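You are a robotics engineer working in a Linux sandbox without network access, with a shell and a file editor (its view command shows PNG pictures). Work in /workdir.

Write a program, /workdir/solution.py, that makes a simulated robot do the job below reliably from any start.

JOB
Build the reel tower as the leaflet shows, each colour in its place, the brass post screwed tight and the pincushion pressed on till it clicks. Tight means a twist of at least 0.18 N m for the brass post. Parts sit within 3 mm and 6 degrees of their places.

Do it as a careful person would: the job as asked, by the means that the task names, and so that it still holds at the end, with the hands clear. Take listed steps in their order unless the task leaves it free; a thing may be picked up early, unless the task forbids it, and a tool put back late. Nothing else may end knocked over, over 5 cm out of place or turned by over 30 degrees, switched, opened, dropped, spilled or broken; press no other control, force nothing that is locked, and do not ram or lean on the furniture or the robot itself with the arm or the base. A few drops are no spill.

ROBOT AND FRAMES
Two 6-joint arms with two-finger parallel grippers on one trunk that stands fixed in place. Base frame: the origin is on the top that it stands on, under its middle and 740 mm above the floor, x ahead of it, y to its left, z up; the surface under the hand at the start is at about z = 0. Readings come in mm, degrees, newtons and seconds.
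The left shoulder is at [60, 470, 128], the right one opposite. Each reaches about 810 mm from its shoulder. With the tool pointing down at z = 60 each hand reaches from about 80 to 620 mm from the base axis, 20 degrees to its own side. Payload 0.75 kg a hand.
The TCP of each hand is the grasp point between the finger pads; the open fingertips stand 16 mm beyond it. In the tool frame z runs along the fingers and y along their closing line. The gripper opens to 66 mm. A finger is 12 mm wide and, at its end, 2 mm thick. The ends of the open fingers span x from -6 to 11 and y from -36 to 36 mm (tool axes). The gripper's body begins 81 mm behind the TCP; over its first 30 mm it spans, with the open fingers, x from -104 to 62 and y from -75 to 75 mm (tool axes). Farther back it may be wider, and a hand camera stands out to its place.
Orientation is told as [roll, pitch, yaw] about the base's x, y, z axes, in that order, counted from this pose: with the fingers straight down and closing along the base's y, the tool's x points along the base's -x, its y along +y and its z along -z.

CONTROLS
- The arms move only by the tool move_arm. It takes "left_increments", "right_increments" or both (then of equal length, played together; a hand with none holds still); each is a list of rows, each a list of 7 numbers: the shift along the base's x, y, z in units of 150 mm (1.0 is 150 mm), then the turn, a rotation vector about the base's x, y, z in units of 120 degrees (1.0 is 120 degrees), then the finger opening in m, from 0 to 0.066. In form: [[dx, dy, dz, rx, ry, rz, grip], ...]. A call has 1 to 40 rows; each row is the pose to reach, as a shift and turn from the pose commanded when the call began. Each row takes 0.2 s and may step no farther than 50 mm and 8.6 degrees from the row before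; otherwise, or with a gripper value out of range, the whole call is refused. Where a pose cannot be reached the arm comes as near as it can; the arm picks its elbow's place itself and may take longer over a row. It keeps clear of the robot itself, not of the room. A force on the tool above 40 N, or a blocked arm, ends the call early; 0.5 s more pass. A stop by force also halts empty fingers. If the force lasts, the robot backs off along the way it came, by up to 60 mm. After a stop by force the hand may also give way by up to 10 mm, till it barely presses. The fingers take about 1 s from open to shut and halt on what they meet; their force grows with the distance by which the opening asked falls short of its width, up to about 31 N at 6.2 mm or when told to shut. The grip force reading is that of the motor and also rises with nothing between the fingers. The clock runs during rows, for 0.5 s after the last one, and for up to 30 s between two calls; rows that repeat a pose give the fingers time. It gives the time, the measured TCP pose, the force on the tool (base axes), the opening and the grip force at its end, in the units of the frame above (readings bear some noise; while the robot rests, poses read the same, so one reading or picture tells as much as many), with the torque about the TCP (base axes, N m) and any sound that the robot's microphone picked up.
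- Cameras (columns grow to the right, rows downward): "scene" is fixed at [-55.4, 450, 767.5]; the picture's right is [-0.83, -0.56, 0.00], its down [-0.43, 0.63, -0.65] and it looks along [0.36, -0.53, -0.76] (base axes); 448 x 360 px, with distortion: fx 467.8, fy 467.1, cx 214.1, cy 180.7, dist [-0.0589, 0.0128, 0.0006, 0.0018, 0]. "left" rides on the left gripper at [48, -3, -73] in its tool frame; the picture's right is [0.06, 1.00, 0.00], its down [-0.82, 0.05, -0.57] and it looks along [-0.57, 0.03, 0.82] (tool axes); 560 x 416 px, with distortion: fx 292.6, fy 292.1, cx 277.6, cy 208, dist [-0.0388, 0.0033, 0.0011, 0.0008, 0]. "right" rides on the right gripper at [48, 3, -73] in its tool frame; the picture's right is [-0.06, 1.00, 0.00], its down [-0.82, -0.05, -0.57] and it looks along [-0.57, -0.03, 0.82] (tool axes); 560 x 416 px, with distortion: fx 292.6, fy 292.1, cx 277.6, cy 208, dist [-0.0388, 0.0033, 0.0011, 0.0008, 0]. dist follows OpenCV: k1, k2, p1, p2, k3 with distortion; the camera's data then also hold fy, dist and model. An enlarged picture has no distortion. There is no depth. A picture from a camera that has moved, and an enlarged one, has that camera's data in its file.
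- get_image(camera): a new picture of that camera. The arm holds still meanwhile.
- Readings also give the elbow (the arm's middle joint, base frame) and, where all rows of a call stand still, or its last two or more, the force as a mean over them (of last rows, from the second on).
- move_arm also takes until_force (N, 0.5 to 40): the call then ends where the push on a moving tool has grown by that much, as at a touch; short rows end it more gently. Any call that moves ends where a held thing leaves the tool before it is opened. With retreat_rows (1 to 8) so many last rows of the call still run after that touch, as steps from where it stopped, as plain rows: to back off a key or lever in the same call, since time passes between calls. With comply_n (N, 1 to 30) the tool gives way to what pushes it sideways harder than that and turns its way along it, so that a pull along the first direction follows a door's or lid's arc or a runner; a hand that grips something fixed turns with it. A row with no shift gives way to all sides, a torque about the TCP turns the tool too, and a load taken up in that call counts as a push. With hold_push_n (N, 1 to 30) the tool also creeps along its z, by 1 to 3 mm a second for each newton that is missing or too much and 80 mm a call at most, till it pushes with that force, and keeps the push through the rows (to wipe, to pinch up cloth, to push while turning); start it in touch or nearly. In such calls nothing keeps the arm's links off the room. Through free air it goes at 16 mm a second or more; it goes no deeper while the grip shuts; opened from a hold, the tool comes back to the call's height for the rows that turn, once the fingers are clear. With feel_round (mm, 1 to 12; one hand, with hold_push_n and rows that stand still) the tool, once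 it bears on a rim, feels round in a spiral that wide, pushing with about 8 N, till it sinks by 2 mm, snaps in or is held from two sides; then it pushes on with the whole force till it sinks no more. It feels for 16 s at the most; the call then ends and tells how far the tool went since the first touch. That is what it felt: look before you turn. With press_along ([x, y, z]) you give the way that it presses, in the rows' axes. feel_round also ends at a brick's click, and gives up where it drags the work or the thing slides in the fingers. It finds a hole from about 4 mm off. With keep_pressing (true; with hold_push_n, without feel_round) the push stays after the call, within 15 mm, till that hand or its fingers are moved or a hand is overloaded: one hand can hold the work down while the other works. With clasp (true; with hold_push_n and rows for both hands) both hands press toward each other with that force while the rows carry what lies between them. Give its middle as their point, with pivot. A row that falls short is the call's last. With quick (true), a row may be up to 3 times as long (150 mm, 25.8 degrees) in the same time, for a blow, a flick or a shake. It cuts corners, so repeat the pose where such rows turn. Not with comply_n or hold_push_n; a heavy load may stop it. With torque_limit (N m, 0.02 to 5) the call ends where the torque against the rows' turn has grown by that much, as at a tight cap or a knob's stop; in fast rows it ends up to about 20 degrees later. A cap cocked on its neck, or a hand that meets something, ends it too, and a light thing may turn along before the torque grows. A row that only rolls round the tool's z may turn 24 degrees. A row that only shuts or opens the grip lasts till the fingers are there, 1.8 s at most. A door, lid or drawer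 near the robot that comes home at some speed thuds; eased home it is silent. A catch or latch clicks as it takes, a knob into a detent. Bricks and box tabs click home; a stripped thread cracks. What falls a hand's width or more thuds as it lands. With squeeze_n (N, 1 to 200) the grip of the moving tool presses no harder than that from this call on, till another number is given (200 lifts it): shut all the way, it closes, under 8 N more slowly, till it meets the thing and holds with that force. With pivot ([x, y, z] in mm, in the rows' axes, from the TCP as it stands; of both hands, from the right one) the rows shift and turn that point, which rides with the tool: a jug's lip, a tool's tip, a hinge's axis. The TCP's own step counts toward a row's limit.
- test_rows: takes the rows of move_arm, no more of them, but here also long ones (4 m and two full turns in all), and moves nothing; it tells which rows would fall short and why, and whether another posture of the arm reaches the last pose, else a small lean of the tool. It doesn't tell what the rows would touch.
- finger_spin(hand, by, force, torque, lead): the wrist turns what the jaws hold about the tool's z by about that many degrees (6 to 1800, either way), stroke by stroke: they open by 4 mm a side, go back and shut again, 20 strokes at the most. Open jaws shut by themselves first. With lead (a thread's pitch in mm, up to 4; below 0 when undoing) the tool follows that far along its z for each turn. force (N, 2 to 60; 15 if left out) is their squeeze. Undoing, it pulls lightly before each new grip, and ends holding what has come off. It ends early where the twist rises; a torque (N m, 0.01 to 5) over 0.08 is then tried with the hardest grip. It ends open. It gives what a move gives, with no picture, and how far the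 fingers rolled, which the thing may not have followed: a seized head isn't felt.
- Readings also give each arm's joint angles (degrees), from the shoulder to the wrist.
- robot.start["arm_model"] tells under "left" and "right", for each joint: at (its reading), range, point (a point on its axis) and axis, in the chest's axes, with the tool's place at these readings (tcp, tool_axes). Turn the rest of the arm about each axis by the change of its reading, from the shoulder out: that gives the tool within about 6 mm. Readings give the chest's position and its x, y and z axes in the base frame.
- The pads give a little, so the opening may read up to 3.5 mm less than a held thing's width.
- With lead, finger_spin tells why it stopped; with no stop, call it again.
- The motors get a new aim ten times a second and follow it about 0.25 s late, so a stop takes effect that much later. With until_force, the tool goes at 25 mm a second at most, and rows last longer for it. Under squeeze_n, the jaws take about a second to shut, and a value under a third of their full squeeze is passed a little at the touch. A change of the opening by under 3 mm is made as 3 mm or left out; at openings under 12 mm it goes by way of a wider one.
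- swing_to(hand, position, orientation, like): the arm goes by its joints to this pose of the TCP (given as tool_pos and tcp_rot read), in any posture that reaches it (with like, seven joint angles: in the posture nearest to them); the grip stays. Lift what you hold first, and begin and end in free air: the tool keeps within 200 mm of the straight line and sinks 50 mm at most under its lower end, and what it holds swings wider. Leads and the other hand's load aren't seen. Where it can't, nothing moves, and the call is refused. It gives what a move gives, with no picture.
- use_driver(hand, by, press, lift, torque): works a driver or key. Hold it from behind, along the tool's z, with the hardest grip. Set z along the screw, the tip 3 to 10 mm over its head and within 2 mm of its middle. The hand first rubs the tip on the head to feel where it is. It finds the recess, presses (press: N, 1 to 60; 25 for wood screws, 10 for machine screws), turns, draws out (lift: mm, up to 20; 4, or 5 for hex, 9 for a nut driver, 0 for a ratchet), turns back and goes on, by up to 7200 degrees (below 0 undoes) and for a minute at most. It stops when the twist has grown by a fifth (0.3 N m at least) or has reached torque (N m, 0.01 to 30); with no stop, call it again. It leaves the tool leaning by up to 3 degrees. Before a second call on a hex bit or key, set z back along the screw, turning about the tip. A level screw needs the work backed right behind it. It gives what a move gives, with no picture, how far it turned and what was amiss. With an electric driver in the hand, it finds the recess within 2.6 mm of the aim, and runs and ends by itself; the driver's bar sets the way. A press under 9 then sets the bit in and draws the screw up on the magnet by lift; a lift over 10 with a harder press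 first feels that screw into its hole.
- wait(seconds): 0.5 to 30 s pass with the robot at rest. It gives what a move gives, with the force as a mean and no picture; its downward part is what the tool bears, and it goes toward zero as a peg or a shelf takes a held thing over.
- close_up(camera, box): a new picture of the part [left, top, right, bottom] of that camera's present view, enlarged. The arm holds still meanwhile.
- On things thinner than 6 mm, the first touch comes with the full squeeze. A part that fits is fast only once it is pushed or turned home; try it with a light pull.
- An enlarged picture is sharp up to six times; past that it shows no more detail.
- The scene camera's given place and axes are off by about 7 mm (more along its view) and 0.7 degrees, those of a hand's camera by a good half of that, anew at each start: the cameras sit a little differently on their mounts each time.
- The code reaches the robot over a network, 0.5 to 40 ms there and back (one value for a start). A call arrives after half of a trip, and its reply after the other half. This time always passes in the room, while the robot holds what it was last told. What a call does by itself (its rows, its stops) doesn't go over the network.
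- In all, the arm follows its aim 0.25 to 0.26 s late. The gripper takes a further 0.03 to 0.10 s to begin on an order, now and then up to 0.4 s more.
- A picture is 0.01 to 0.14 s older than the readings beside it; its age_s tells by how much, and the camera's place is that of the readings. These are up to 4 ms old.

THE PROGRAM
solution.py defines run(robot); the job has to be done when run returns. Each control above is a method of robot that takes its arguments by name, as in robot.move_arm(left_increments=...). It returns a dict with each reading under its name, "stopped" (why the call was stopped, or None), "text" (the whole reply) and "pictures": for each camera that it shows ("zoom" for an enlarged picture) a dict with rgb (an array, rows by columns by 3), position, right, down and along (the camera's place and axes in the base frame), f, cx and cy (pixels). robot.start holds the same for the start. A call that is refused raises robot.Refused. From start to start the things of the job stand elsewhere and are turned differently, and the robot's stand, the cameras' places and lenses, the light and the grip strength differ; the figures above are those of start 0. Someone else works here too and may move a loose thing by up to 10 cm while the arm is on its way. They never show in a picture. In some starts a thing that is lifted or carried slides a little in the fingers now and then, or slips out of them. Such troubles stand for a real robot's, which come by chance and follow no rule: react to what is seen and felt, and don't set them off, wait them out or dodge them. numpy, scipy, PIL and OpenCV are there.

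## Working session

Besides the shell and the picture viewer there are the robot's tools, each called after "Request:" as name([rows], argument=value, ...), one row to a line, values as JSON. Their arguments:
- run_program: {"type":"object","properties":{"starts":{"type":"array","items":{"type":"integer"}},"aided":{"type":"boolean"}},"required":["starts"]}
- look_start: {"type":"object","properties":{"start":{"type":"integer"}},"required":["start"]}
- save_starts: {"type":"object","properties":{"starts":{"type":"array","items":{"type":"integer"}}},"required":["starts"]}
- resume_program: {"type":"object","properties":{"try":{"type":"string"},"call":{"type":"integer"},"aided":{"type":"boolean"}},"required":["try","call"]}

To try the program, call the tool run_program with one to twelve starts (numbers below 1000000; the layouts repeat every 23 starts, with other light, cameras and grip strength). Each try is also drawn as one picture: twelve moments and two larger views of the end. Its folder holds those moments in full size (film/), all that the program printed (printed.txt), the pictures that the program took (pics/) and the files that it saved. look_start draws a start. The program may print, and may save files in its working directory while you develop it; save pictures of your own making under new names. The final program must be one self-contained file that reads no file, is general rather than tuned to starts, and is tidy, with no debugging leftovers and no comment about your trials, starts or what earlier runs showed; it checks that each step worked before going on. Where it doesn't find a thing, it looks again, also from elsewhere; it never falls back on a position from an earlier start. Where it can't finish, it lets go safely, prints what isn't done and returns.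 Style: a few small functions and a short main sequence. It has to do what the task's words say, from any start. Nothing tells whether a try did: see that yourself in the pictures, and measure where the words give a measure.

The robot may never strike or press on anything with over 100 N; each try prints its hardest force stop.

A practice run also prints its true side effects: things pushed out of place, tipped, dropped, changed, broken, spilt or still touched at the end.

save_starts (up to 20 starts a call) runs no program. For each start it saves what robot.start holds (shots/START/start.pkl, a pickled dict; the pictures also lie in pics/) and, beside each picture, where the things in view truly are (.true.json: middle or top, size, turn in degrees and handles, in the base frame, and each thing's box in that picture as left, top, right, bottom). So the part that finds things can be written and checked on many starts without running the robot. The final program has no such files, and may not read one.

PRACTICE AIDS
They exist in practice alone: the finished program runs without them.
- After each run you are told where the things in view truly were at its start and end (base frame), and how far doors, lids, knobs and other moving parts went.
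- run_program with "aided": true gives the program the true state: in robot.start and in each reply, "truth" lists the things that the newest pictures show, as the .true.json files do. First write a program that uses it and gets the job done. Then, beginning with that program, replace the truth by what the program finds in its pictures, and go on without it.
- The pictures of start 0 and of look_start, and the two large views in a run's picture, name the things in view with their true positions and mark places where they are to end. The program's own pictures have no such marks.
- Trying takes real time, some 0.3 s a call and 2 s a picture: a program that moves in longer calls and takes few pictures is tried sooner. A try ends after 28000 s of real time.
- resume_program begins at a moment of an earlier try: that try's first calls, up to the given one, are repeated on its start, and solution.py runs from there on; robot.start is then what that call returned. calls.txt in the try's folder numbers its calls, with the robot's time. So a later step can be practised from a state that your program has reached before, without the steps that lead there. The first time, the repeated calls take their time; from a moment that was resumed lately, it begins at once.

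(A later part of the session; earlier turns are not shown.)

Request:
run_program(starts=[1,3,4,8,12,15,10,17,19,21,6,18])

```text
start 1: the program ran to its end; ended at 1374 s after 1127 calls; force stops 0; side effects: none; picture: runs/023_start1/film.png
truly, at the start (base frame, mm): reel peg middle [255.0, 300.0, 40.0], turned -90.0 degrees; silk reel middle [495.0, -46.0, 31.0], turned -34.0 degrees; reel peg middle [255.0, 252.0, 40.0], turned -90.0 degrees; silk reel middle [275.0, -458.0, 13.0], turned -177.0 degrees; reel peg middle [255.0, 204.0, 40.0], turned -90.0 degrees; silk reel middle [450.0, -296.0, 31.0], turned 123.0 degrees; reel peg middle [255.0, 156.0, 40.0], turned -90.0 degrees; silk reel middle [240.0, 122.0, 31.0], turned 64.0 degrees; reel peg middle [310.0, 300.0, 40.0], turned -90.0 degrees; silk reel middle [192.0, -406.0, 31.0], turned 66.0 degrees; reel peg middle [310.0, 252.0, 40.0], turned -90.0 degrees; silk reel middle [315.0, -286.0, 31.0], turned -90.0 degrees; reel peg middle [310.0, 204.0, 40.0], turned -90.0 degrees; silk reel middle [243.0, -276.0, 31.0], turned -23.0 degrees; reel peg middle [310.0, 156.0, 40.0], turned -90.0 degrees; silk reel middle [299.0, 100.0, 31.0], turned -38.0 degrees
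truly, at the end (base frame, mm): reel peg middle [321.0, 43.0, 50.0], turned -101.0 degrees; silk reel middle [295.0, -177.0, 31.0], turned 179.0 degrees; reel peg middle [367.0, -21.0, 50.0], turned -78.0 degrees; silk reel middle [321.0, 43.0, 55.0], turned -93.0 degrees; silk reel middle [366.0, -21.0, 55.0], turned 152.0 degrees; reel peg middle [255.0, 156.0, 40.0], turned -90.0 degrees; silk reel middle [321.0, -84.0, 55.0], turned 65.0 degrees; reel peg middle [246.0, 19.0, 50.0], turned -135.0 degrees; silk reel middle [247.0, -59.0, 55.0], turned -120.0 degrees; reel peg middle [246.0, -59.0, 50.0], turned -107.0 degrees; silk reel middle [315.0, -286.0, 31.0], turned -90.0 degrees; reel peg middle [310.0, 204.0, 40.0], turned -90.0 degrees; silk reel middle [243.0, -276.0, 31.0], turned -23.0 degrees; reel peg middle [310.0, 156.0, 40.0], turned -90.0 degrees; silk reel middle [299.0, 100.0, 31.0], turned -38.0 degrees; tower column middle [493.0, 171.0, 67.0], turned -129.0 degrees
Trying again: the right hand cannot reach there.
Trying again: the fingers missed the yellow reel.
Trying again: the fingers missed the red reel.
Trying again: the fingers missed the orange reel.
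Trying again: the fingers missed the blue reel.
Trying again: the fingers missed the yellow reel.
Trying again: the fingers missed the red reel.
Trying again: the fingers missed the orange reel.
Trying again: the fingers missed the blue reel.
Trying again: the fingers missed the yellow reel.
Trying again: the fingers missed the red reel.
Trying again: the fingers missed the orange reel.
Trying again: the fingers missed the blue reel.
Trying again: the fingers missed the yellow reel.
Trying again: the fingers missed the red reel.
Trying again: the fingers missed the orange reel.
Trying again: the fingers missed the blue reel.
Trying again: the fingers missed the yellow reel.
Trying again: the fingers missed the red reel.
Trying again: the fingers missed the orange reel.
Trying again: the blue reel does not go in.
Trying again: the fingers missed the yellow reel.
Trying again: the fingers missed the red reel.
Trying again: the blue reel is not home.
Trying again: the red reel cannot be lined up with its seat.
Stopping: the blue reel cannot be fitted.
Not fitted: blue reel, red reel, column, tier, brass post, peg for the white reel, peg for the pink reel, peg for the purple reel, white reel, pink reel, purple reel, pincushion.

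start 3: the program ran to its end; ended at 944 s after 703 calls; force stops 0; side effects: none; picture: runs/023_start3/film.png
truly, at the start (base frame, mm): reel peg middle [255.0, 200.0, 40.0], turned -90.0 degrees; silk reel middle [283.0, -2.0, 31.0], turned 54.0 degrees; reel peg middle [255.0, 152.0, 40.0], turned -90.0 degrees; silk reel middle [271.0, -468.0, 31.0], turned -40.0 degrees; reel peg middle [255.0, 104.0, 40.0], turned -90.0 degrees; silk reel middle [321.0, -466.0, 31.0], turned 8.0 degrees; reel peg middle [255.0, 56.0, 40.0], turned -90.0 degrees; silk reel middle [183.0, -433.0, 31.0], turned 136.0 degrees; reel peg middle [310.0, 200.0, 40.0], turned -90.0 degrees; silk reel middle [197.0, -362.0, 31.0], turned 87.0 degrees; reel peg middle [310.0, 152.0, 40.0], turned -90.0 degrees; silk reel middle [387.0, -479.0, 31.0], turned 6.0 degrees; reel peg middle [310.0, 104.0, 40.0], turned -90.0 degrees; silk reel middle [210.0, -238.0, 31.0], turned -74.0 degrees; reel peg middle [310.0, 56.0, 40.0], turned -90.0 degrees; silk reel middle [431.0, -71.0, 31.0], turned 143.0 degrees
truly, at the end (base frame, mm): reel peg middle [321.0, -56.0, 50.0], turned -98.0 degrees; silk reel middle [246.0, -79.0, 55.0], turned 38.0 degrees; reel peg middle [367.0, -120.0, 50.0], turned -124.0 degrees; silk reel middle [321.0, -57.0, 55.0], turned 19.0 degrees; reel peg middle [321.0, -183.0, 50.0], turned -79.0 degrees; silk reel middle [366.0, -119.0, 55.0], turned 52.0 degrees; reel peg middle [337.0, -121.0, 142.0], turned 14.0 degrees; silk reel middle [321.0, -183.0, 55.0], turned -150.0 degrees; reel peg middle [246.0, -80.0, 50.0], turned -108.0 degrees; silk reel middle [245.0, -158.0, 55.0], turned 102.0 degrees; reel peg middle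 [246.0, -159.0, 50.0], turned 8.0 degrees; silk reel middle [283.0, -86.0, 144.0], turned 124.0 degrees; reel peg middle [283.0, -87.0, 142.0], turned -90.0 degrees; silk reel middle [337.0, -121.0, 144.0], turned -166.0 degrees; reel peg middle [280.0, -151.0, 142.0], turned -89.0 degrees; silk reel middle [281.0, -150.0, 144.0], turned 140.0 degrees
The tower is built.

start 4: the program ran to its end; ended at 923 s after 682 calls; force stops 0; side effects: none; picture: runs/023_start4/film.png
truly, at the start (base frame, mm): reel peg middle [255.0, 200.0, 40.0], turned -90.0 degrees; silk reel middle [413.0, -125.0, 31.0], turned 11.0 degrees; reel peg middle [255.0, 152.0, 40.0], turned -90.0 degrees; silk reel middle [199.0, -507.0, 31.0], turned 136.0 degrees; reel peg middle [255.0, 104.0, 40.0], turned -90.0 degrees; silk reel middle [350.0, -461.0, 31.0], turned -135.0 degrees; reel peg middle [255.0, 56.0, 40.0], turned -90.0 degrees; silk reel middle [127.0, -289.0, 22.0], turned 135.0 degrees; reel peg middle [310.0, 200.0, 40.0], turned -90.0 degrees; silk reel middle [243.0, -363.0, 31.0], turned -162.0 degrees; reel peg middle [310.0, 152.0, 40.0], turned -90.0 degrees; silk reel middle [295.0, -489.0, 31.0], turned 168.0 degrees; reel peg middle [310.0, 104.0, 40.0], turned -90.0 degrees; silk reel middle [195.0, -272.0, 31.0], turned 54.0 degrees; reel peg middle [310.0, 56.0, 40.0], turned -90.0 degrees; silk reel middle [310.0, 18.0, 31.0], turned 146.0 degrees
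truly, at the end (base frame, mm): reel peg middle [321.0, -56.0, 50.0], turned -125.0 degrees; silk reel middle [247.0, -81.0, 55.0], turned 71.0 degrees; reel peg middle [367.0, -120.0, 50.0], turned -121.0 degrees; silk reel middle [321.0, -55.0, 55.0], turned 151.0 degrees; reel peg middle [320.0, -183.0, 50.0], turned -120.0 degrees; silk reel middle [367.0, -120.0, 55.0], turned -89.0 degrees; reel peg middle [337.0, -120.0, 142.0], turned 18.0 degrees; silk reel middle [320.0, -183.0, 55.0], turned 165.0 degrees; reel peg middle [246.0, -80.0, 50.0], turned -122.0 degrees; silk reel middle [245.0, -160.0, 55.0], turned -135.0 degrees; reel peg middle [245.0, -159.0, 50.0], turned 12.0 degrees; silk reel middle [282.0, -87.0, 144.0], turned -75.0 degrees; reel peg middle [282.0, -87.0, 142.0], turned -95.0 degrees; silk reel middle [338.0, -120.0, 144.0], turned -16.0 degrees; reel peg middle [281.0, -152.0, 142.0], turned -108.0 degrees; silk reel middle [282.0, -152.0, 144.0], turned 131.0 degrees
Trying again: the peg for the orange reel is not home.
Trying again: the peg for the white reel is not home.
Trying again: the white reel is not home.
The tower is built.

start 8: the program ran to its end; ended at 1041 s after 773 calls; force stops 0; side effects: none; picture: runs/023_start8/film.png
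truly, at the start (base frame, mm): reel peg middle [255.0, 200.0, 40.0], turned -90.0 degrees; silk reel middle [457.0, -153.0, 31.0], turned 124.0 degrees; reel peg middle [255.0, 152.0, 40.0], turned -90.0 degrees; silk reel middle [270.0, -463.0, 31.0], turned 11.0 degrees; reel peg middle [255.0, 104.0, 40.0], turned -90.0 degrees; silk reel middle [362.0, -504.0, 31.0], turned -26.0 degrees; reel peg middle [255.0, 56.0, 40.0], turned -90.0 degrees; silk reel middle [249.0, -364.0, 31.0], turned 39.0 degrees; reel peg middle [310.0, 200.0, 40.0], turned -90.0 degrees; silk reel middle [186.0, -214.0, 31.0], turned 81.0 degrees; reel peg middle [310.0, 152.0, 40.0], turned -90.0 degrees; silk reel middle [407.0, -369.0, 31.0], turned -10.0 degrees; reel peg middle [310.0, 104.0, 40.0], turned -90.0 degrees; silk reel middle [200.0, -366.0, 31.0], turned -64.0 degrees; reel peg middle [310.0, 56.0, 40.0], turned -90.0 degrees; silk reel middle [408.0, -247.0, 31.0], turned -59.0 degrees
truly, at the end (base frame, mm): silk reel middle [246.0, -80.0, 55.0], turned 154.0 degrees; reel peg middle [367.0, -120.0, 50.0], turned -121.0 degrees; silk reel middle [321.0, -56.0, 55.0], turned 72.0 degrees; reel peg middle [321.0, -183.0, 50.0], turned -100.0 degrees; silk reel middle [367.0, -120.0, 55.0], turned 20.0 degrees; reel peg middle [338.0, -120.0, 142.0], turned 13.0 degrees; silk reel middle [322.0, -183.0, 55.0], turned 54.0 degrees; silk reel middle [247.0, -159.0, 55.0], turned 81.0 degrees; reel peg middle [246.0, -159.0, 50.0], turned 10.0 degrees; silk reel middle [283.0, -88.0, 144.0], turned 94.0 degrees; reel peg middle [283.0, -87.0, 142.0], turned -107.0 degrees; silk reel middle [338.0, -120.0, 144.0], turned -109.0 degrees; silk reel middle [282.0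, -151.0, 144.0], turned -30.0 degrees; tower column middle [300.0, -120.0, 78.0], turned 30.0 degrees; upper tier middle [310.0, -120.0, 115.0], turned -91.0 degrees; brass post middle [300.0, -120.0, 152.0], turned 156.0 degrees
Trying again: the column cannot be lined up with its seat.
The tower is built.

start 12: the program ran to its end; ended at 943 s after 715 calls; force stops 0; side effects: none; picture: runs/023_start12/film.png
truly, at the start (base frame, mm): reel peg middle [255.0, 200.0, 40.0], turned -90.0 degrees; silk reel middle [315.0, -328.0, 31.0], turned -90.0 degrees; reel peg middle [255.0, 152.0, 40.0], turned -90.0 degrees; reel peg middle [255.0, 104.0, 40.0], turned -90.0 degrees; silk reel middle [369.0, -382.0, 31.0], turned -115.0 degrees; reel peg middle [255.0, 56.0, 40.0], turned -90.0 degrees; silk reel middle [248.0, -249.0, 31.0], turned -54.0 degrees; reel peg middle [310.0, 200.0, 40.0], turned -90.0 degrees; silk reel middle [207.0, -349.0, 31.0], turned 98.0 degrees; reel peg middle [310.0, 152.0, 40.0], turned -90.0 degrees; silk reel middle [467.0, -405.0, 31.0], turned -107.0 degrees; reel peg middle [310.0, 104.0, 40.0], turned -90.0 degrees; silk reel middle [184.0, -408.0, 31.0], turned 8.0 degrees; reel peg middle [310.0, 56.0, 40.0], turned -90.0 degrees; silk reel middle [432.0, -133.0, 31.0], turned 149.0 degrees; tower column middle [494.0, 13.0, 67.0], turned -146.0 degrees
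truly, at the end (base frame, mm): reel peg middle [321.0, -56.0, 50.0], turned -96.0 degrees; silk reel middle [246.0, -79.0, 55.0], turned -61.0 degrees; reel peg middle [367.0, -119.0, 50.0], turned -123.0 degrees; silk reel middle [321.0, -57.0, 55.0], turned -145.0 degrees; silk reel middle [367.0, -119.0, 55.0], turned -86.0 degrees; reel peg middle [337.0, -121.0, 142.0], turned 38.0 degrees; silk reel middle [321.0, -183.0, 55.0], turned -56.0 degrees; silk reel middle [247.0, -159.0, 55.0], turned 112.0 degrees; reel peg middle [246.0, -159.0, 50.0], turned -101.0 degrees; silk reel middle [283.0, -87.0, 144.0], turned 44.0 degrees; silk reel middle [338.0, -121.0, 144.0], turned -53.0 degrees; reel peg middle [281.0, -151.0, 142.0], turned -90.0 degrees; silk reel middle [282.0, -151.0, 144.0], turned 89.0 degrees; tower column middle [300.0, -120.0, 78.0], turned -91.0 degrees; upper tier middle [296.0, -111.0, 115.0], turned 28.0 degrees; brass post middle [300.0, -120.0, 152.0], turned 160.0 degrees
Trying again: the peg for the pink reel is not home.
The tower is built.

start 15: the program ran to its end; ended at 955 s after 736 calls; force stops 0; side effects: none; picture: runs/023_start15/film.png
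truly, at the start (base frame, mm): reel peg middle [255.0, 250.0, 40.0], turned -90.0 degrees; silk reel middle [444.0, -66.0, 31.0], turned -13.0 degrees; reel peg middle [255.0, 202.0, 40.0], turned -90.0 degrees; silk reel middle [134.0, -283.0, 13.0], turned -98.0 degrees; reel peg middle [255.0, 154.0, 40.0], turned -90.0 degrees; silk reel middle [363.0, -430.0, 31.0], turned 42.0 degrees; reel peg middle [255.0, 106.0, 40.0], turned -90.0 degrees; reel peg middle [310.0, 250.0, 40.0], turned -90.0 degrees; reel peg middle [310.0, 202.0, 40.0], turned -90.0 degrees; silk reel middle [454.0, -353.0, 31.0], turned -102.0 degrees; reel peg middle [310.0, 154.0, 40.0], turned -90.0 degrees; silk reel middle [130.0, -215.0, 13.0], turned -97.0 degrees; reel peg middle [310.0, 106.0, 40.0], turned -90.0 degrees; silk reel middle [474.0, -190.0, 31.0], turned 4.0 degrees; tower column middle [454.0, -3.0, 67.0], turned 44.0 degrees; upper tier middle [418.0, 259.0, 16.0], turned -155.0 degrees
truly, at the end (base frame, mm): reel peg middle [321.0, -6.0, 50.0], turned -79.0 degrees; silk reel middle [247.0, -29.0, 55.0], turned -12.0 degrees; reel peg middle [367.0, -70.0, 50.0], turned -75.0 degrees; silk reel middle [322.0, -7.0, 55.0], turned 44.0 degrees; reel peg middle [321.0, -133.0, 50.0], turned -101.0 degrees; silk reel middle [367.0, -70.0, 55.0], turned 72.0 degrees; reel peg middle [338.0, -70.0, 142.0], turned 3.0 degrees; silk reel middle [321.0, -132.0, 55.0], turned 23.0 degrees; reel peg middle [246.0, -30.0, 50.0], turned -124.0 degrees; silk reel middle [246.0, -109.0, 55.0], turned -150.0 degrees; reel peg middle [246.0, -109.0, 50.0], turned -101.0 degrees; silk reel middle [283.0, -36.0, 144.0], turned 3.0 degrees; reel peg middle [283.0, -37.0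, 142.0], turned -104.0 degrees; silk reel middle [338.0, -70.0, 144.0], turned 44.0 degrees; silk reel middle [282.0, -101.0, 144.0], turned 19.0 degrees; tower column middle [300.0, -70.0, 78.0], turned 30.0 degrees
Trying again: the pincushion cannot be lined up with its seat.
The tower is built.

start 10: the program ran to its end; ended at 1087 s after 809 calls; force stops 0; side effects: none; picture: runs/023_start10/film.png
truly, at the start (base frame, mm): reel peg middle [255.0, 200.0, 40.0], turned -90.0 degrees; silk reel middle [474.0, -81.0, 31.0], turned -29.0 degrees; reel peg middle [255.0, 152.0, 40.0], turned -90.0 degrees; reel peg middle [255.0, 104.0, 40.0], turned -90.0 degrees; silk reel middle [401.0, -407.0, 31.0], turned -115.0 degrees; reel peg middle [255.0, 56.0, 40.0], turned -90.0 degrees; silk reel middle [232.0, -351.0, 31.0], turned 25.0 degrees; reel peg middle [310.0, 200.0, 40.0], turned -90.0 degrees; silk reel middle [243.0, -245.0, 31.0], turned -142.0 degrees; reel peg middle [310.0, 152.0, 40.0], turned -90.0 degrees; silk reel middle [364.0, -351.0, 31.0], turned 126.0 degrees; reel peg middle [310.0, 104.0, 40.0], turned -90.0 degrees; silk reel middle [143.0, -201.0, 22.0], turned -51.0 degrees; reel peg middle [310.0, 56.0, 40.0], turned -90.0 degrees; silk reel middle [416.0, -123.0, 31.0], turned -87.0 degrees; tower column middle [492.0, 104.0, 67.0], turned -16.0 degrees
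truly, at the end (base frame, mm): reel peg middle [321.0, -56.0, 50.0], turned -102.0 degrees; silk reel middle [245.0, -80.0, 55.0], turned 91.0 degrees; reel peg middle [367.0, -120.0, 50.0], turned -125.0 degrees; silk reel middle [321.0, -57.0, 55.0], turned 23.0 degrees; reel peg middle [321.0, -183.0, 50.0], turned -108.0 degrees; silk reel middle [367.0, -119.0, 55.0], turned -89.0 degrees; reel peg middle [337.0, -121.0, 142.0], turned 12.0 degrees; silk reel middle [321.0, -183.0, 55.0], turned 27.0 degrees; reel peg middle [246.0, -80.0, 50.0], turned -103.0 degrees; silk reel middle [245.0, -159.0, 55.0], turned -125.0 degrees; reel peg middle [245.0, -159.0, 50.0], turned 11.0 degrees; silk reel middle [283.0, -86.0, 144.0], turned -131.0 degrees; reel peg middle [283.0, -87.0, 142.0], turned -109.0 degrees; silk reel middle [337.0, -121.0, 144.0], turned -128.0 degrees; silk reel middle [281.0, -150.0, 144.0], turned -178.0 degrees; tower column middle [300.0, -119.0, 78.0], turned -90.0 degrees
Trying again: the blue reel is not where it was.
Trying again: the left arm was stopped: stopped in row 3 (left hand): the held thing left the tool; the commanded pose is now the measured one.
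The tower is built.

start 17: the program ran to its end; ended at 906 s after 649 calls; force stops 0; side effects: none; picture: runs/023_start17/film.png
truly, at the start (base frame, mm): reel peg middle [255.0, 200.0, 40.0], turned -90.0 degrees; silk reel middle [344.0, -282.0, 31.0], turned 100.0 degrees; reel peg middle [255.0, 152.0, 40.0], turned -90.0 degrees; silk reel middle [229.0, -492.0, 31.0], turned 14.0 degrees; reel peg middle [255.0, 104.0, 40.0], turned -90.0 degrees; silk reel middle [461.0, -409.0, 31.0], turned -64.0 degrees; reel peg middle [255.0, 56.0, 40.0], turned -90.0 degrees; silk reel middle [194.0, -325.0, 31.0], turned 141.0 degrees; reel peg middle [310.0, 200.0, 40.0], turned -90.0 degrees; silk reel middle [249.0, -255.0, 31.0], turned 56.0 degrees; reel peg middle [310.0, 152.0, 40.0], turned -90.0 degrees; silk reel middle [376.0, -507.0, 31.0], turned 176.0 degrees; reel peg middle [310.0, 104.0, 40.0], turned -90.0 degrees; silk reel middle [66.0, -301.0, 22.0], turned -99.0 degrees; reel peg middle [310.0, 56.0, 40.0], turned -90.0 degrees; silk reel middle [466.0, -281.0, 31.0], turned -124.0 degrees
truly, at the end (base frame, mm): reel peg middle [321.0, -56.0, 50.0], turned -93.0 degrees; silk reel middle [246.0, -80.0, 55.0], turned 129.0 degrees; reel peg middle [367.0, -119.0, 50.0], turned -123.0 degrees; silk reel middle [321.0, -56.0, 55.0], turned 88.0 degrees; silk reel middle [367.0, -120.0, 55.0], turned -50.0 degrees; reel peg middle [337.0, -121.0, 142.0], turned 36.0 degrees; silk reel middle [321.0, -183.0, 55.0], turned 141.0 degrees; reel peg middle [246.0, -80.0, 50.0], turned -147.0 degrees; silk reel middle [246.0, -159.0, 55.0], turned 71.0 degrees; reel peg middle [246.0, -159.0, 50.0], turned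 10.0 degrees; silk reel middle [282.0, -88.0, 144.0], turned -44.0 degrees; reel peg middle [282.0, -87.0, 142.0], turned -100.0 degrees; silk reel middle [337.0, -121.0, 144.0], turned 145.0 degrees; reel peg middle [281.0, -151.0, 142.0], turned -86.0 degrees; silk reel middle [281.0, -151.0, 144.0], turned -90.0 degrees; tower column middle [300.0, -119.0, 78.0], turned -92.0 degrees
The tower is built.

start 19: the program ran to its end; ended at 900 s after 679 calls; force stops 0; side effects: none; picture: runs/023_start19/film.png
truly, at the start (base frame, mm): reel peg middle [255.0, 200.0, 40.0], turned -90.0 degrees; silk reel middle [448.0, -115.0, 31.0], turned 51.0 degrees; reel peg middle [255.0, 152.0, 40.0], turned -90.0 degrees; silk reel middle [161.0, -143.0, 22.0], turned -88.0 degrees; reel peg middle [255.0, 104.0, 40.0], turned -90.0 degrees; silk reel middle [330.0, -502.0, 31.0], turned 93.0 degrees; reel peg middle [255.0, 56.0, 40.0], turned -90.0 degrees; silk reel middle [198.0, -473.0, 31.0], turned 12.0 degrees; reel peg middle [310.0, 200.0, 40.0], turned -90.0 degrees; silk reel middle [250.0, -345.0, 31.0], turned 164.0 degrees; reel peg middle [310.0, 152.0, 40.0], turned -90.0 degrees; silk reel middle [320.0, -433.0, 31.0], turned -163.0 degrees; reel peg middle [310.0, 104.0, 40.0], turned -90.0 degrees; silk reel middle [262.0, -244.0, 31.0], turned -127.0 degrees; reel peg middle [310.0, 56.0, 40.0], turned -90.0 degrees; silk reel middle [355.0, -245.0, 31.0], turned -22.0 degrees
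truly, at the end (base frame, mm): reel peg middle [321.0, -56.0, 50.0], turned -105.0 degrees; silk reel middle [245.0, -79.0, 55.0], turned 77.0 degrees; reel peg middle [367.0, -120.0, 50.0], turned -124.0 degrees; silk reel middle [321.0, -55.0, 55.0], turned -104.0 degrees; reel peg middle [321.0, -183.0, 50.0], turned -125.0 degrees; silk reel middle [366.0, -120.0, 55.0], turned 148.0 degrees; reel peg middle [337.0, -120.0, 142.0], turned 15.0 degrees; silk reel middle [321.0, -183.0, 55.0], turned 72.0 degrees; silk reel middle [246.0, -158.0, 55.0], turned -166.0 degrees; reel peg middle [246.0, -159.0, 50.0], turned 14.0 degrees; silk reel middle [283.0, -86.0, 144.0], turned -59.0 degrees; reel peg middle [283.0, -87.0, 142.0], turned -105.0 degrees; silk reel middle [338.0, -120.0, 144.0], turned -173.0 degrees; reel peg middle [281.0, -150.0, 142.0], turned -94.0 degrees; silk reel middle [282.0, -150.0, 144.0], turned -9.0 degrees; tower column middle [300.0, -119.0, 78.0], turned -90.0 degrees
The tower is built.

start 21: the program ran to its end; ended at 644 s after 361 calls; force stops 0; side effects: none; picture: runs/023_start21/film.png
truly, at the start (base frame, mm): reel peg middle [255.0, 200.0, 40.0], turned -90.0 degrees; silk reel middle [418.0, -177.0, 31.0], turned -42.0 degrees; reel peg middle [255.0, 152.0, 40.0], turned -90.0 degrees; silk reel middle [203.0, -241.0, 31.0], turned -83.0 degrees; reel peg middle [255.0, 104.0, 40.0], turned -90.0 degrees; silk reel middle [399.0, -462.0, 31.0], turned -89.0 degrees; reel peg middle [255.0, 56.0, 40.0], turned -90.0 degrees; silk reel middle [275.0, -335.0, 31.0], turned -80.0 degrees; reel peg middle [310.0, 200.0, 40.0], turned -90.0 degrees; silk reel middle [242.0, -285.0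, 31.0], turned -70.0 degrees; reel peg middle [310.0, 152.0, 40.0], turned -90.0 degrees; silk reel middle [490.0, -385.0, 31.0], turned -173.0 degrees; reel peg middle [310.0, 104.0, 40.0], turned -90.0 degrees; silk reel middle [206.0, -481.0, 31.0], turned 172.0 degrees; reel peg middle [310.0, 56.0, 40.0], turned -90.0 degrees; silk reel middle [481.0, -213.0, 31.0], turned 137.0 degrees
truly, at the end (base frame, mm): reel peg middle [255.0, 200.0, 40.0], turned -90.0 degrees; silk reel middle [418.0, -177.0, 31.0], turned -42.0 degrees; reel peg middle [367.0, -120.0, 50.0], turned -122.0 degrees; silk reel middle [203.0, -241.0, 31.0], turned -83.0 degrees; reel peg middle [321.0, -184.0, 50.0], turned -122.0 degrees; silk reel middle [399.0, -462.0, 31.0], turned -89.0 degrees; reel peg middle [255.0, 56.0, 40.0], turned -90.0 degrees; silk reel middle [275.0, -335.0, 31.0], turned -80.0 degrees; reel peg middle [246.0, -81.0, 50.0], turned -126.0 degrees; silk reel middle [242.0, -285.0, 31.0], turned -70.0 degrees; reel peg middle [246.0, -160.0, 50.0], turned 9.0 degrees; silk reel middle [490.0, -385.0, 31.0], turned -173.0 degrees; reel peg middle [310.0, 104.0, 40.0], turned -90.0 degrees; silk reel middle [206.0, -481.0, 31.0], turned 172.0 degrees; reel peg middle [310.0, 56.0, 40.0], turned -90.0 degrees; silk reel middle [481.0, -213.0, 31.0], turned 137.0 degrees
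Trying again: no hand can get at the peg for the orange reel.
Trying again: no hand can get at the peg for the orange reel.
Trying again: no hand can get at the peg for the orange reel.
Trying again: no hand can get at the peg for the orange reel.
Trying again: no hand can get at the peg for the orange reel.
Trying again: no hand can get at the peg for the orange reel.
Trying again: no hand can get at the peg for the orange reel.
Stopping: the peg for the orange reel cannot be fitted.
Not fitted: peg for the orange reel, green reel, blue reel, yellow reel, red reel, orange reel, column, tier, brass post, peg for the white reel, peg for the pink reel, peg for the purple reel, white reel, pink reel, purple reel, pincushion.

start 6: the program ran to its end; ended at 1013 s after 709 calls; force stops 0; side effects: none; picture: runs/023_start6/film.png
truly, at the start (base frame, mm): reel peg middle [255.0, 200.0, 40.0], turned -90.0 degrees; silk reel middle [317.0, -248.0, 31.0], turned 52.0 degrees; reel peg middle [255.0, 152.0, 40.0], turned -90.0 degrees; silk reel middle [201.0, -387.0, 31.0], turned 1.0 degrees; reel peg middle [255.0, 104.0, 40.0], turned -90.0 degrees; silk reel middle [308.0, -500.0, 31.0], turned -115.0 degrees; reel peg middle [255.0, 56.0, 40.0], turned -90.0 degrees; silk reel middle [225.0, 10.0, 31.0], turned 41.0 degrees; reel peg middle [310.0, 200.0, 40.0], turned -90.0 degrees; silk reel middle [162.0, -339.0, 22.0], turned -116.0 degrees; reel peg middle [310.0, 152.0, 40.0], turned -90.0 degrees; silk reel middle [393.0, -450.0, 31.0], turned -161.0 degrees; reel peg middle [310.0, 104.0, 40.0], turned -90.0 degrees; silk reel middle [125.0, -205.0, 22.0], turned 4.0 degrees; reel peg middle [311.0, 55.0, 40.0], turned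 -79.0 degrees; silk reel middle [466.0, -187.0, 31.0], turned -158.0 degrees
truly, at the end (base frame, mm): reel peg middle [321.0, -56.0, 50.0], turned -92.0 degrees; silk reel middle [246.0, -80.0, 55.0], turned 52.0 degrees; reel peg middle [367.0, -119.0, 50.0], turned -123.0 degrees; silk reel middle [320.0, -56.0, 55.0], turned 31.0 degrees; reel peg middle [320.0, -184.0, 50.0], turned -121.0 degrees; silk reel middle [367.0, -120.0, 55.0], turned -70.0 degrees; reel peg middle [337.0, -120.0, 142.0], turned 17.0 degrees; silk reel middle [320.0, -184.0, 55.0], turned 27.0 degrees; silk reel middle [245.0, -159.0, 55.0], turned -26.0 degrees; reel peg middle [246.0, -159.0, 50.0], turned 15.0 degrees; silk reel middle [282.0, -86.0, 144.0], turned -45.0 degrees; reel peg middle [283.0, -86.0, 142.0], turned -104.0 degrees; silk reel middle [337.0, -121.0, 144.0], turned -71.0 degrees; reel peg middle [281.0, -150.0, 142.0], turned -79.0 degrees; silk reel middle [281.0, -151.0, 144.0], turned -127.0 degrees; tower column middle [300.0, -119.0, 78.0], turned -91.0 degrees
Trying again: the purple reel is not home.
The tower is built.

start 18: the program ran to its end; ended at 947 s after 688 calls; force stops 0; side effects: none; picture: runs/023_start18/film.png
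truly, at the start (base frame, mm): reel peg middle [255.0, 300.0, 40.0], turned -90.0 degrees; silk reel middle [315.0, -228.0, 31.0], turned -90.0 degrees; reel peg middle [255.0, 252.0, 40.0], turned -90.0 degrees; silk reel middle [185.0, -340.0, 31.0], turned 175.0 degrees; reel peg middle [255.0, 204.0, 40.0], turned -90.0 degrees; silk reel middle [317.0, -284.0, 31.0], turned -76.0 degrees; reel peg middle [255.0, 156.0, 40.0], turned -90.0 degrees; silk reel middle [206.0, -262.0, 31.0], turned 23.0 degrees; reel peg middle [310.0, 300.0, 40.0], turned -90.0 degrees; silk reel middle [255.0, -344.0, 31.0], turned -90.0 degrees; reel peg middle [310.0, 252.0, 40.0], turned -90.0 degrees; silk reel middle [287.0, -442.0, 13.0], turned -2.0 degrees; reel peg middle [310.0, 204.0, 40.0], turned -90.0 degrees; silk reel middle [183.0, -443.0, 13.0], turned 172.0 degrees; reel peg middle [310.0, 156.0, 40.0], turned -90.0 degrees; silk reel middle [470.0, -96.0, 31.0], turned -13.0 degrees
truly, at the end (base frame, mm): reel peg middle [321.0, 44.0, 50.0], turned -80.0 degrees; silk reel middle [247.0, 20.0, 55.0], turned -60.0 degrees; reel peg middle [367.0, -20.0, 50.0], turned -85.0 degrees; silk reel middle [321.0, 45.0, 55.0], turned -46.0 degrees; silk reel middle [367.0, -20.0, 55.0], turned -75.0 degrees; reel peg middle [337.0, -19.0, 142.0], turned -34.0 degrees; reel peg middle [246.0, 20.0, 50.0], turned -124.0 degrees; silk reel middle [246.0, -59.0, 55.0], turned -60.0 degrees; reel peg middle [246.0, -59.0, 50.0], turned -120.0 degrees; silk reel middle [281.0, 13.0, 144.0], turned -176.0 degrees; reel peg middle [281.0, 13.0, 142.0], turned -101.0 degrees; silk reel middle [338.0, -19.0, 144.0], turned -42.0 degrees; silk reel middle [282.0, -51.0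, 144.0], turned 11.0 degrees; tower column middle [300.0, -20.0, 78.0], turned 31.0 degrees; upper tier middle [310.0, -20.0, 115.0], turned -90.0 degrees; brass post middle [300.0, -20.0, 152.0], turned -17.0 degrees
Trying again: the white reel is not where it was.
The tower is built.
```

```bash
cd /workdir && grep -c TROUBLE runs/023_*/dev.txt; cat dev/sec.sh; echo; head -c 9000 runs/023_start1/dev.txt | cut -c1-200 | head -90
```

```text
runs/023_start1/dev.txt:25
runs/023_start10/dev.txt:2
runs/023_start12/dev.txt:1
runs/023_start15/dev.txt:1
runs/023_start17/dev.txt:0
runs/023_start18/dev.txt:1
runs/023_start19/dev.txt:0
runs/023_start21/dev.txt:7
runs/023_start3/dev.txt:0
runs/023_start4/dev.txt:3
runs/023_start6/dev.txt:1
runs/023_start8/dev.txt:1
#!/bin/bash
# usage: sec.sh rundir 'start pattern' nlines width ; runs of fits of one part are folded to first and last
grep -v '^    line\|twist\|tenon' runs/$1/dev.txt | awk -v p="$2" '$0~p{f=1} f' | awk '{k=($1~/^v[0-9]+$/)? $2 $3 $4 $5 $6 : ""; sub(/[0-9]\.[0-9].*/,"",k); if(k!=""&&k==l){n++;h=$0}else{if(n>1)print "  ..."n-1" more"; if(n)print h; n=0; print}; l=k}' | head -${3:-40} | sed -E 's/ +/ /g; s/\[ /[/g; s/peg for the/peg/; s/-0\. /0 /g; s/-0\.\]/0]/; s/ t [0-9.]+ F/ F/; s/, / /g; s/ reel//' | cut -c1-${4:-150}

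   v1 foot 1.0 [301.12 -10.7   35.75] [-0.64  0.12  0.17  0.15  0.14]
   v2 foot 0.99 [291.04 -19.51  33.66] [-0.63  0.14  0.18  0.16  0.15]
   v3 foot 0.99 [293.59 -17.85  34.33] [-0.88  0.14  0.18  0.15  0.16]
   v4 foot 1.0 [293.95 -19.16  33.1 ] [-0.82  0.14  0.19  0.16  0.16]
   v5 foot 1.0 [292.   -18.72  34.7 ] [-0.71  0.13  0.18  0.16  0.15]
   v6 foot 0.99 [290.7  -18.09  34.39] [-0.81  0.14  0.19  0.16  0.15]
   v7 foot 1.0 [291.23 -18.38  35.38] [-0.39  0.13  0.17  0.14  0.11]
   v8 foot 1.0 [291.78 -19.53  35.49] [-0.67  0.13  0.18  0.16  0.16]
   v9 foot 0.21 [287.11 -24.78  42.13] [0.17 0.17 0.16 0.16 0.19]
   v10 foot 0.95 [281.4  -39.56  45.8 ] [-0.91  0.17  0.17  0.14  0.16]
   v11 foot 0.99 [289.85 -14.76  34.93] [-0.85  0.13  0.18  0.15  0.16]
   v12 foot 1.0 [290.36 -17.14  34.24] [-0.86  0.15  0.16  0.11  0.12]
   v13 foot 1.0 [294.09 -17.04  34.61] [-0.91  0.15  0.18  0.12  0.15]
   v14 foot 1.0 [293.41 -16.49  34.56] [-0.81  0.13  0.17  0.14  0.15]
   v15 foot 0.98 [293.7  -17.04  34.13] [-0.88  0.14  0.18  0.12  0.13]
   v16 foot 0.99 [292.9  -14.22  34.65] [-0.86  0.15  0.19  0.11  0.13]
   found peg rack 0.65 [274. 231.  17.] [0.01 0.   1.  ]
   found block 0.79 [387. 134.  16.] [-0.01  0.    1.  ]
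   found tier 0.74 [469. 294.  17.] [-0.01  0.    1.  ]
   found brass post 0.64 [415.  29.  21.] [-0.78  0.63  0.06]
   found pincushion 0.64 [ 366. -353.   25.] [-0.01  0.01  1.  ]
   found orange reel 0.61 [ 270. -455.   10.] [-0.06  1.   -0.  ]
   found white reel 0.54 [290. 104.  32.] [ 0.02 -0.01  1.  ]
   found green reel 0.54 [233. 126.  31.] [ 0.   -0.03  1.  ]
   found blue reel 0.51 [ 187. -403.   29.] [-0.   -0.02  1.  ]
   found red reel 0.49 [489. -41.  30.] [-0.03  0.01  1.  ]
   found yellow reel 0.47 [ 445. -292.   30.] [0. 0. 1.]
   found purple reel 0.45 [ 309. -282.   30.] [ 0.01 -0.    1.  ]
   found column 0.44 [485. 175.  67.] [ 0.01 -0.    1.  ]
   v17,v18 inspect column 0.60 [ 1.2 -0.7 -1.2  0.2 -0.3 76.1]
   found pink reel 0.42 [ 238. -273.   29.] [-0.01  0.    1.  ]
   v19,v20 inspect pink reel 0.58 [-1.  -0.8  2.  -0.2  0.4 -0. ]
== peg for the green reel try 0 # 82 t 164.3 cpu 40
   v21,v22 inspect peg for the green reel 0.47 [ 0.9  0.1 -1.5 -0.3 -0.   0. ]
  plan  peg for the green reel 3.2 left 12 [ 52.  -5. 130.   7.  40.  -8.] [64. 48. 45.  3. 72.  6.] at [247. 208.  40.] [-0.  0.  1.]
   v23 peg for the green reel 0.68 [ 0.7 -1.6  0.  -0.1 -0.2  0. ]
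   gripped # 90 t 173.9 F [0.0, -0.1, 5.4] w 6.8 31.4  
   v24 foot 0.97 [ 0.8 -2.3 -1.2 -0.  -0.  -0.1]
   v25 peg for the green reel 0.89 [ 0.2  0.1 -1.9  0.4  0.5 -0.1]
    line [-1.31 -0.66] 1.7
    line [-0.07 -0.11] 1.2
   push 0 sunk 7.6 off [-0.3  0.5 -7.6] # 97 t 181.4 F [-5.0, 8.6, -0.7] w 6.8 31.0  
   home 0 left -0.6 # 98 t 182.4 F [5.4, -11.1, 1.2] w 6.8 30.8  
   v26 peg for the green reel 0.97 [ 1.1 -1.5 -0.2 -1.3 -0.9  0. ]
   v27 peg for the green reel 0.95 [ 0.5 -0.3  0.1  0.3  0.2  0. ]
== peg for the blue reel try 0 # 104 t 186.5 cpu 42
   v28,v29 inspect peg for the blue reel 0.56 [ 1.9 -1.3 -3.6 -0.4 -0.3 -0. ]
  plan  peg for the blue reel 0.7 left 0 [ 40.   3. 121.   5.  53. -19.] [70. 45. 49.  5. 83. -4.] at [303. 254.  38.] [-0.01  0.01  1.  ]
   v30 peg for the blue reel 0.83 [-1.1  0.1  2.1  0.3  0.4 -0. ]
   gripped # 113 t 196.9 F [1.6, -1.7, -0.1] w 6.8 31.1  
   v31 foot 0.99 [-0.3 -1.9 -2.6 -0.   0.2 -0. ]
   v32 peg for the blue reel 0.92 [ 0.3  0.5 -0.9  0.3  0.3 -0.2]
    line [-0.14 -0.49] 2.2
   push 0 sunk 5.3 off [-0.4  1.3 -5.3] # 119 t 203.9 F [-1.0, 3.4, 1.6] w 6.8 30.8  
   home 0 left 0.9 # 120 t 204.8 F [3.3, -10.1, 2.2] w 6.8 30.7  
   v33 peg for the blue reel 1.00 [ 0.3  0.7  0.6 -0.  -0.6 -0. ]
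   v34 peg for the blue reel 0.95 [ 0.3 -0.2  1.  -0.1 -0.2 -0. ]
== peg for the yellow reel try 0 # 126 t 208.8 cpu 43
   v35,v36 inspect peg for the yellow reel 0.40 [ 0.4 -0.1 -0.6 -0.3 -0.2  0. ]
  plan  peg for the yellow reel 2.1 left 12 [ 45. -12. 138.   9.  40. -16.] [58. 39. 62.  1. 65. 15.] at [246. 255.  41.] [-0.    0.01  1.  ]
   v37 peg for the yellow reel 0.69 [ 0.8 -1.3 -0.9 -0.2 -0.  -0. ]
   gripped # 133 t 217.7 F [-0.1, -0.4, 4.8] w 6.8 30.9  
   v38 foot 0.98 [ 0.7 -0.7 -1.9 -0.   0.1 -0.1]
   v39 peg for the yellow reel 0.95 [-0.4 -0.  -1.7  0.8  1.1 -0. ]
    line [ 0.89 -2.12] 3.8
    line [-0.37  0.35] 4.0
   push 0 sunk 5.5 off [ 0.2 -0.1 -5.5] # 140 t 225.3 F [0.0, 0.7, 1.9] w 6.8 30.8  
   home 0 left -0.2 # 141 t 226.2 F [-0.1, 0.7, 5.9] w 6.8 31.3  
   v40 peg for the yellow reel 0.98 [ 1.5 -1.2 -0.4 -0.8 -1.  -0. ]
   v41 peg for the yellow reel 0.95 [1.1 0.  0.7 0.2 0.1 0. ]
== peg for the red reel try 0 # 147 t 230.2 cpu 44
   v42,v43 inspect peg for the red reel 0.51 [-0.7  0.3 -1.9  0.1  0.4  0. ]
  plan  peg for the red reel 0.4 left 0 [ 33.  -2. 127.   5.  53.   4.] [67. 28. 79.  5. 70. -7.] at [301. 304.  39.] [ 0.01 -0.    1.  ]
   v44 peg for the red reel 0.95 [ 0.6 -0.8 -1.2  0.2  0.6 -0. ]
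   gripped # 154 t 238.3 F [0.6, 0.0, 5.7] w 6.8 31.2  
   v45 foot 0.79 [-0.1 -1.  -2.8  0.   0.2  0. ]
   v46 peg for the red reel 0.90 [-0.2 -0.8  0.3 -0.5 -0.   0.1]
    line [-0.04  0.56] 4.1
   push 0 sunk 6.2 off [ 0.2 -0.  -6.2] # 160 t 245.3 F [-2.2, 3.7, -0.1] w 6.8 30.8  
   home 0 left 0.2 # 161 t 246.2 F [2.6, -6.8, 1.9] w 6.8 31.6  
   v47 peg for the red reel 0.94 [ 0.1 -0.3 -0.  -0.   0.1 -0. ]
   v48 peg for the red reel 0.95 [-0.1 -0.2  1.5 -0.1 -0.2 -0. ]
== peg for the orange reel try 0 # 167 t 250.1 cpu 46
   v49,v50 inspect peg for the orange reel 0.56 [-0.  -0.2 -0.8 -0.1 -0.   0. ]
  plan  peg for the orange reel 0.4 left 0 [ 40. -10. 135.   5.  52.  -4.] [58. 31. 75.  5. 72. -1.] at [246. 303.  41.] [-0.  0.  1.]
   v51 peg for the orange reel 0.94 [ 0.3 -0.5 -0.9  0.1  0.2 -0. ]
   gripped # 174 t 258.3 F [-0.6, 0.0, 3.3] w 6.5 31.2  
   v52 foot 0.85 [ 0.6 -0.9 -2.1 -0.1  0.   0.1]
   v53 peg for the orange reel 0.92 [ 0.7  0.  -1.1  0.2  0.2 -0.2]
    line [ 0.6  -0.65] 2.9
```

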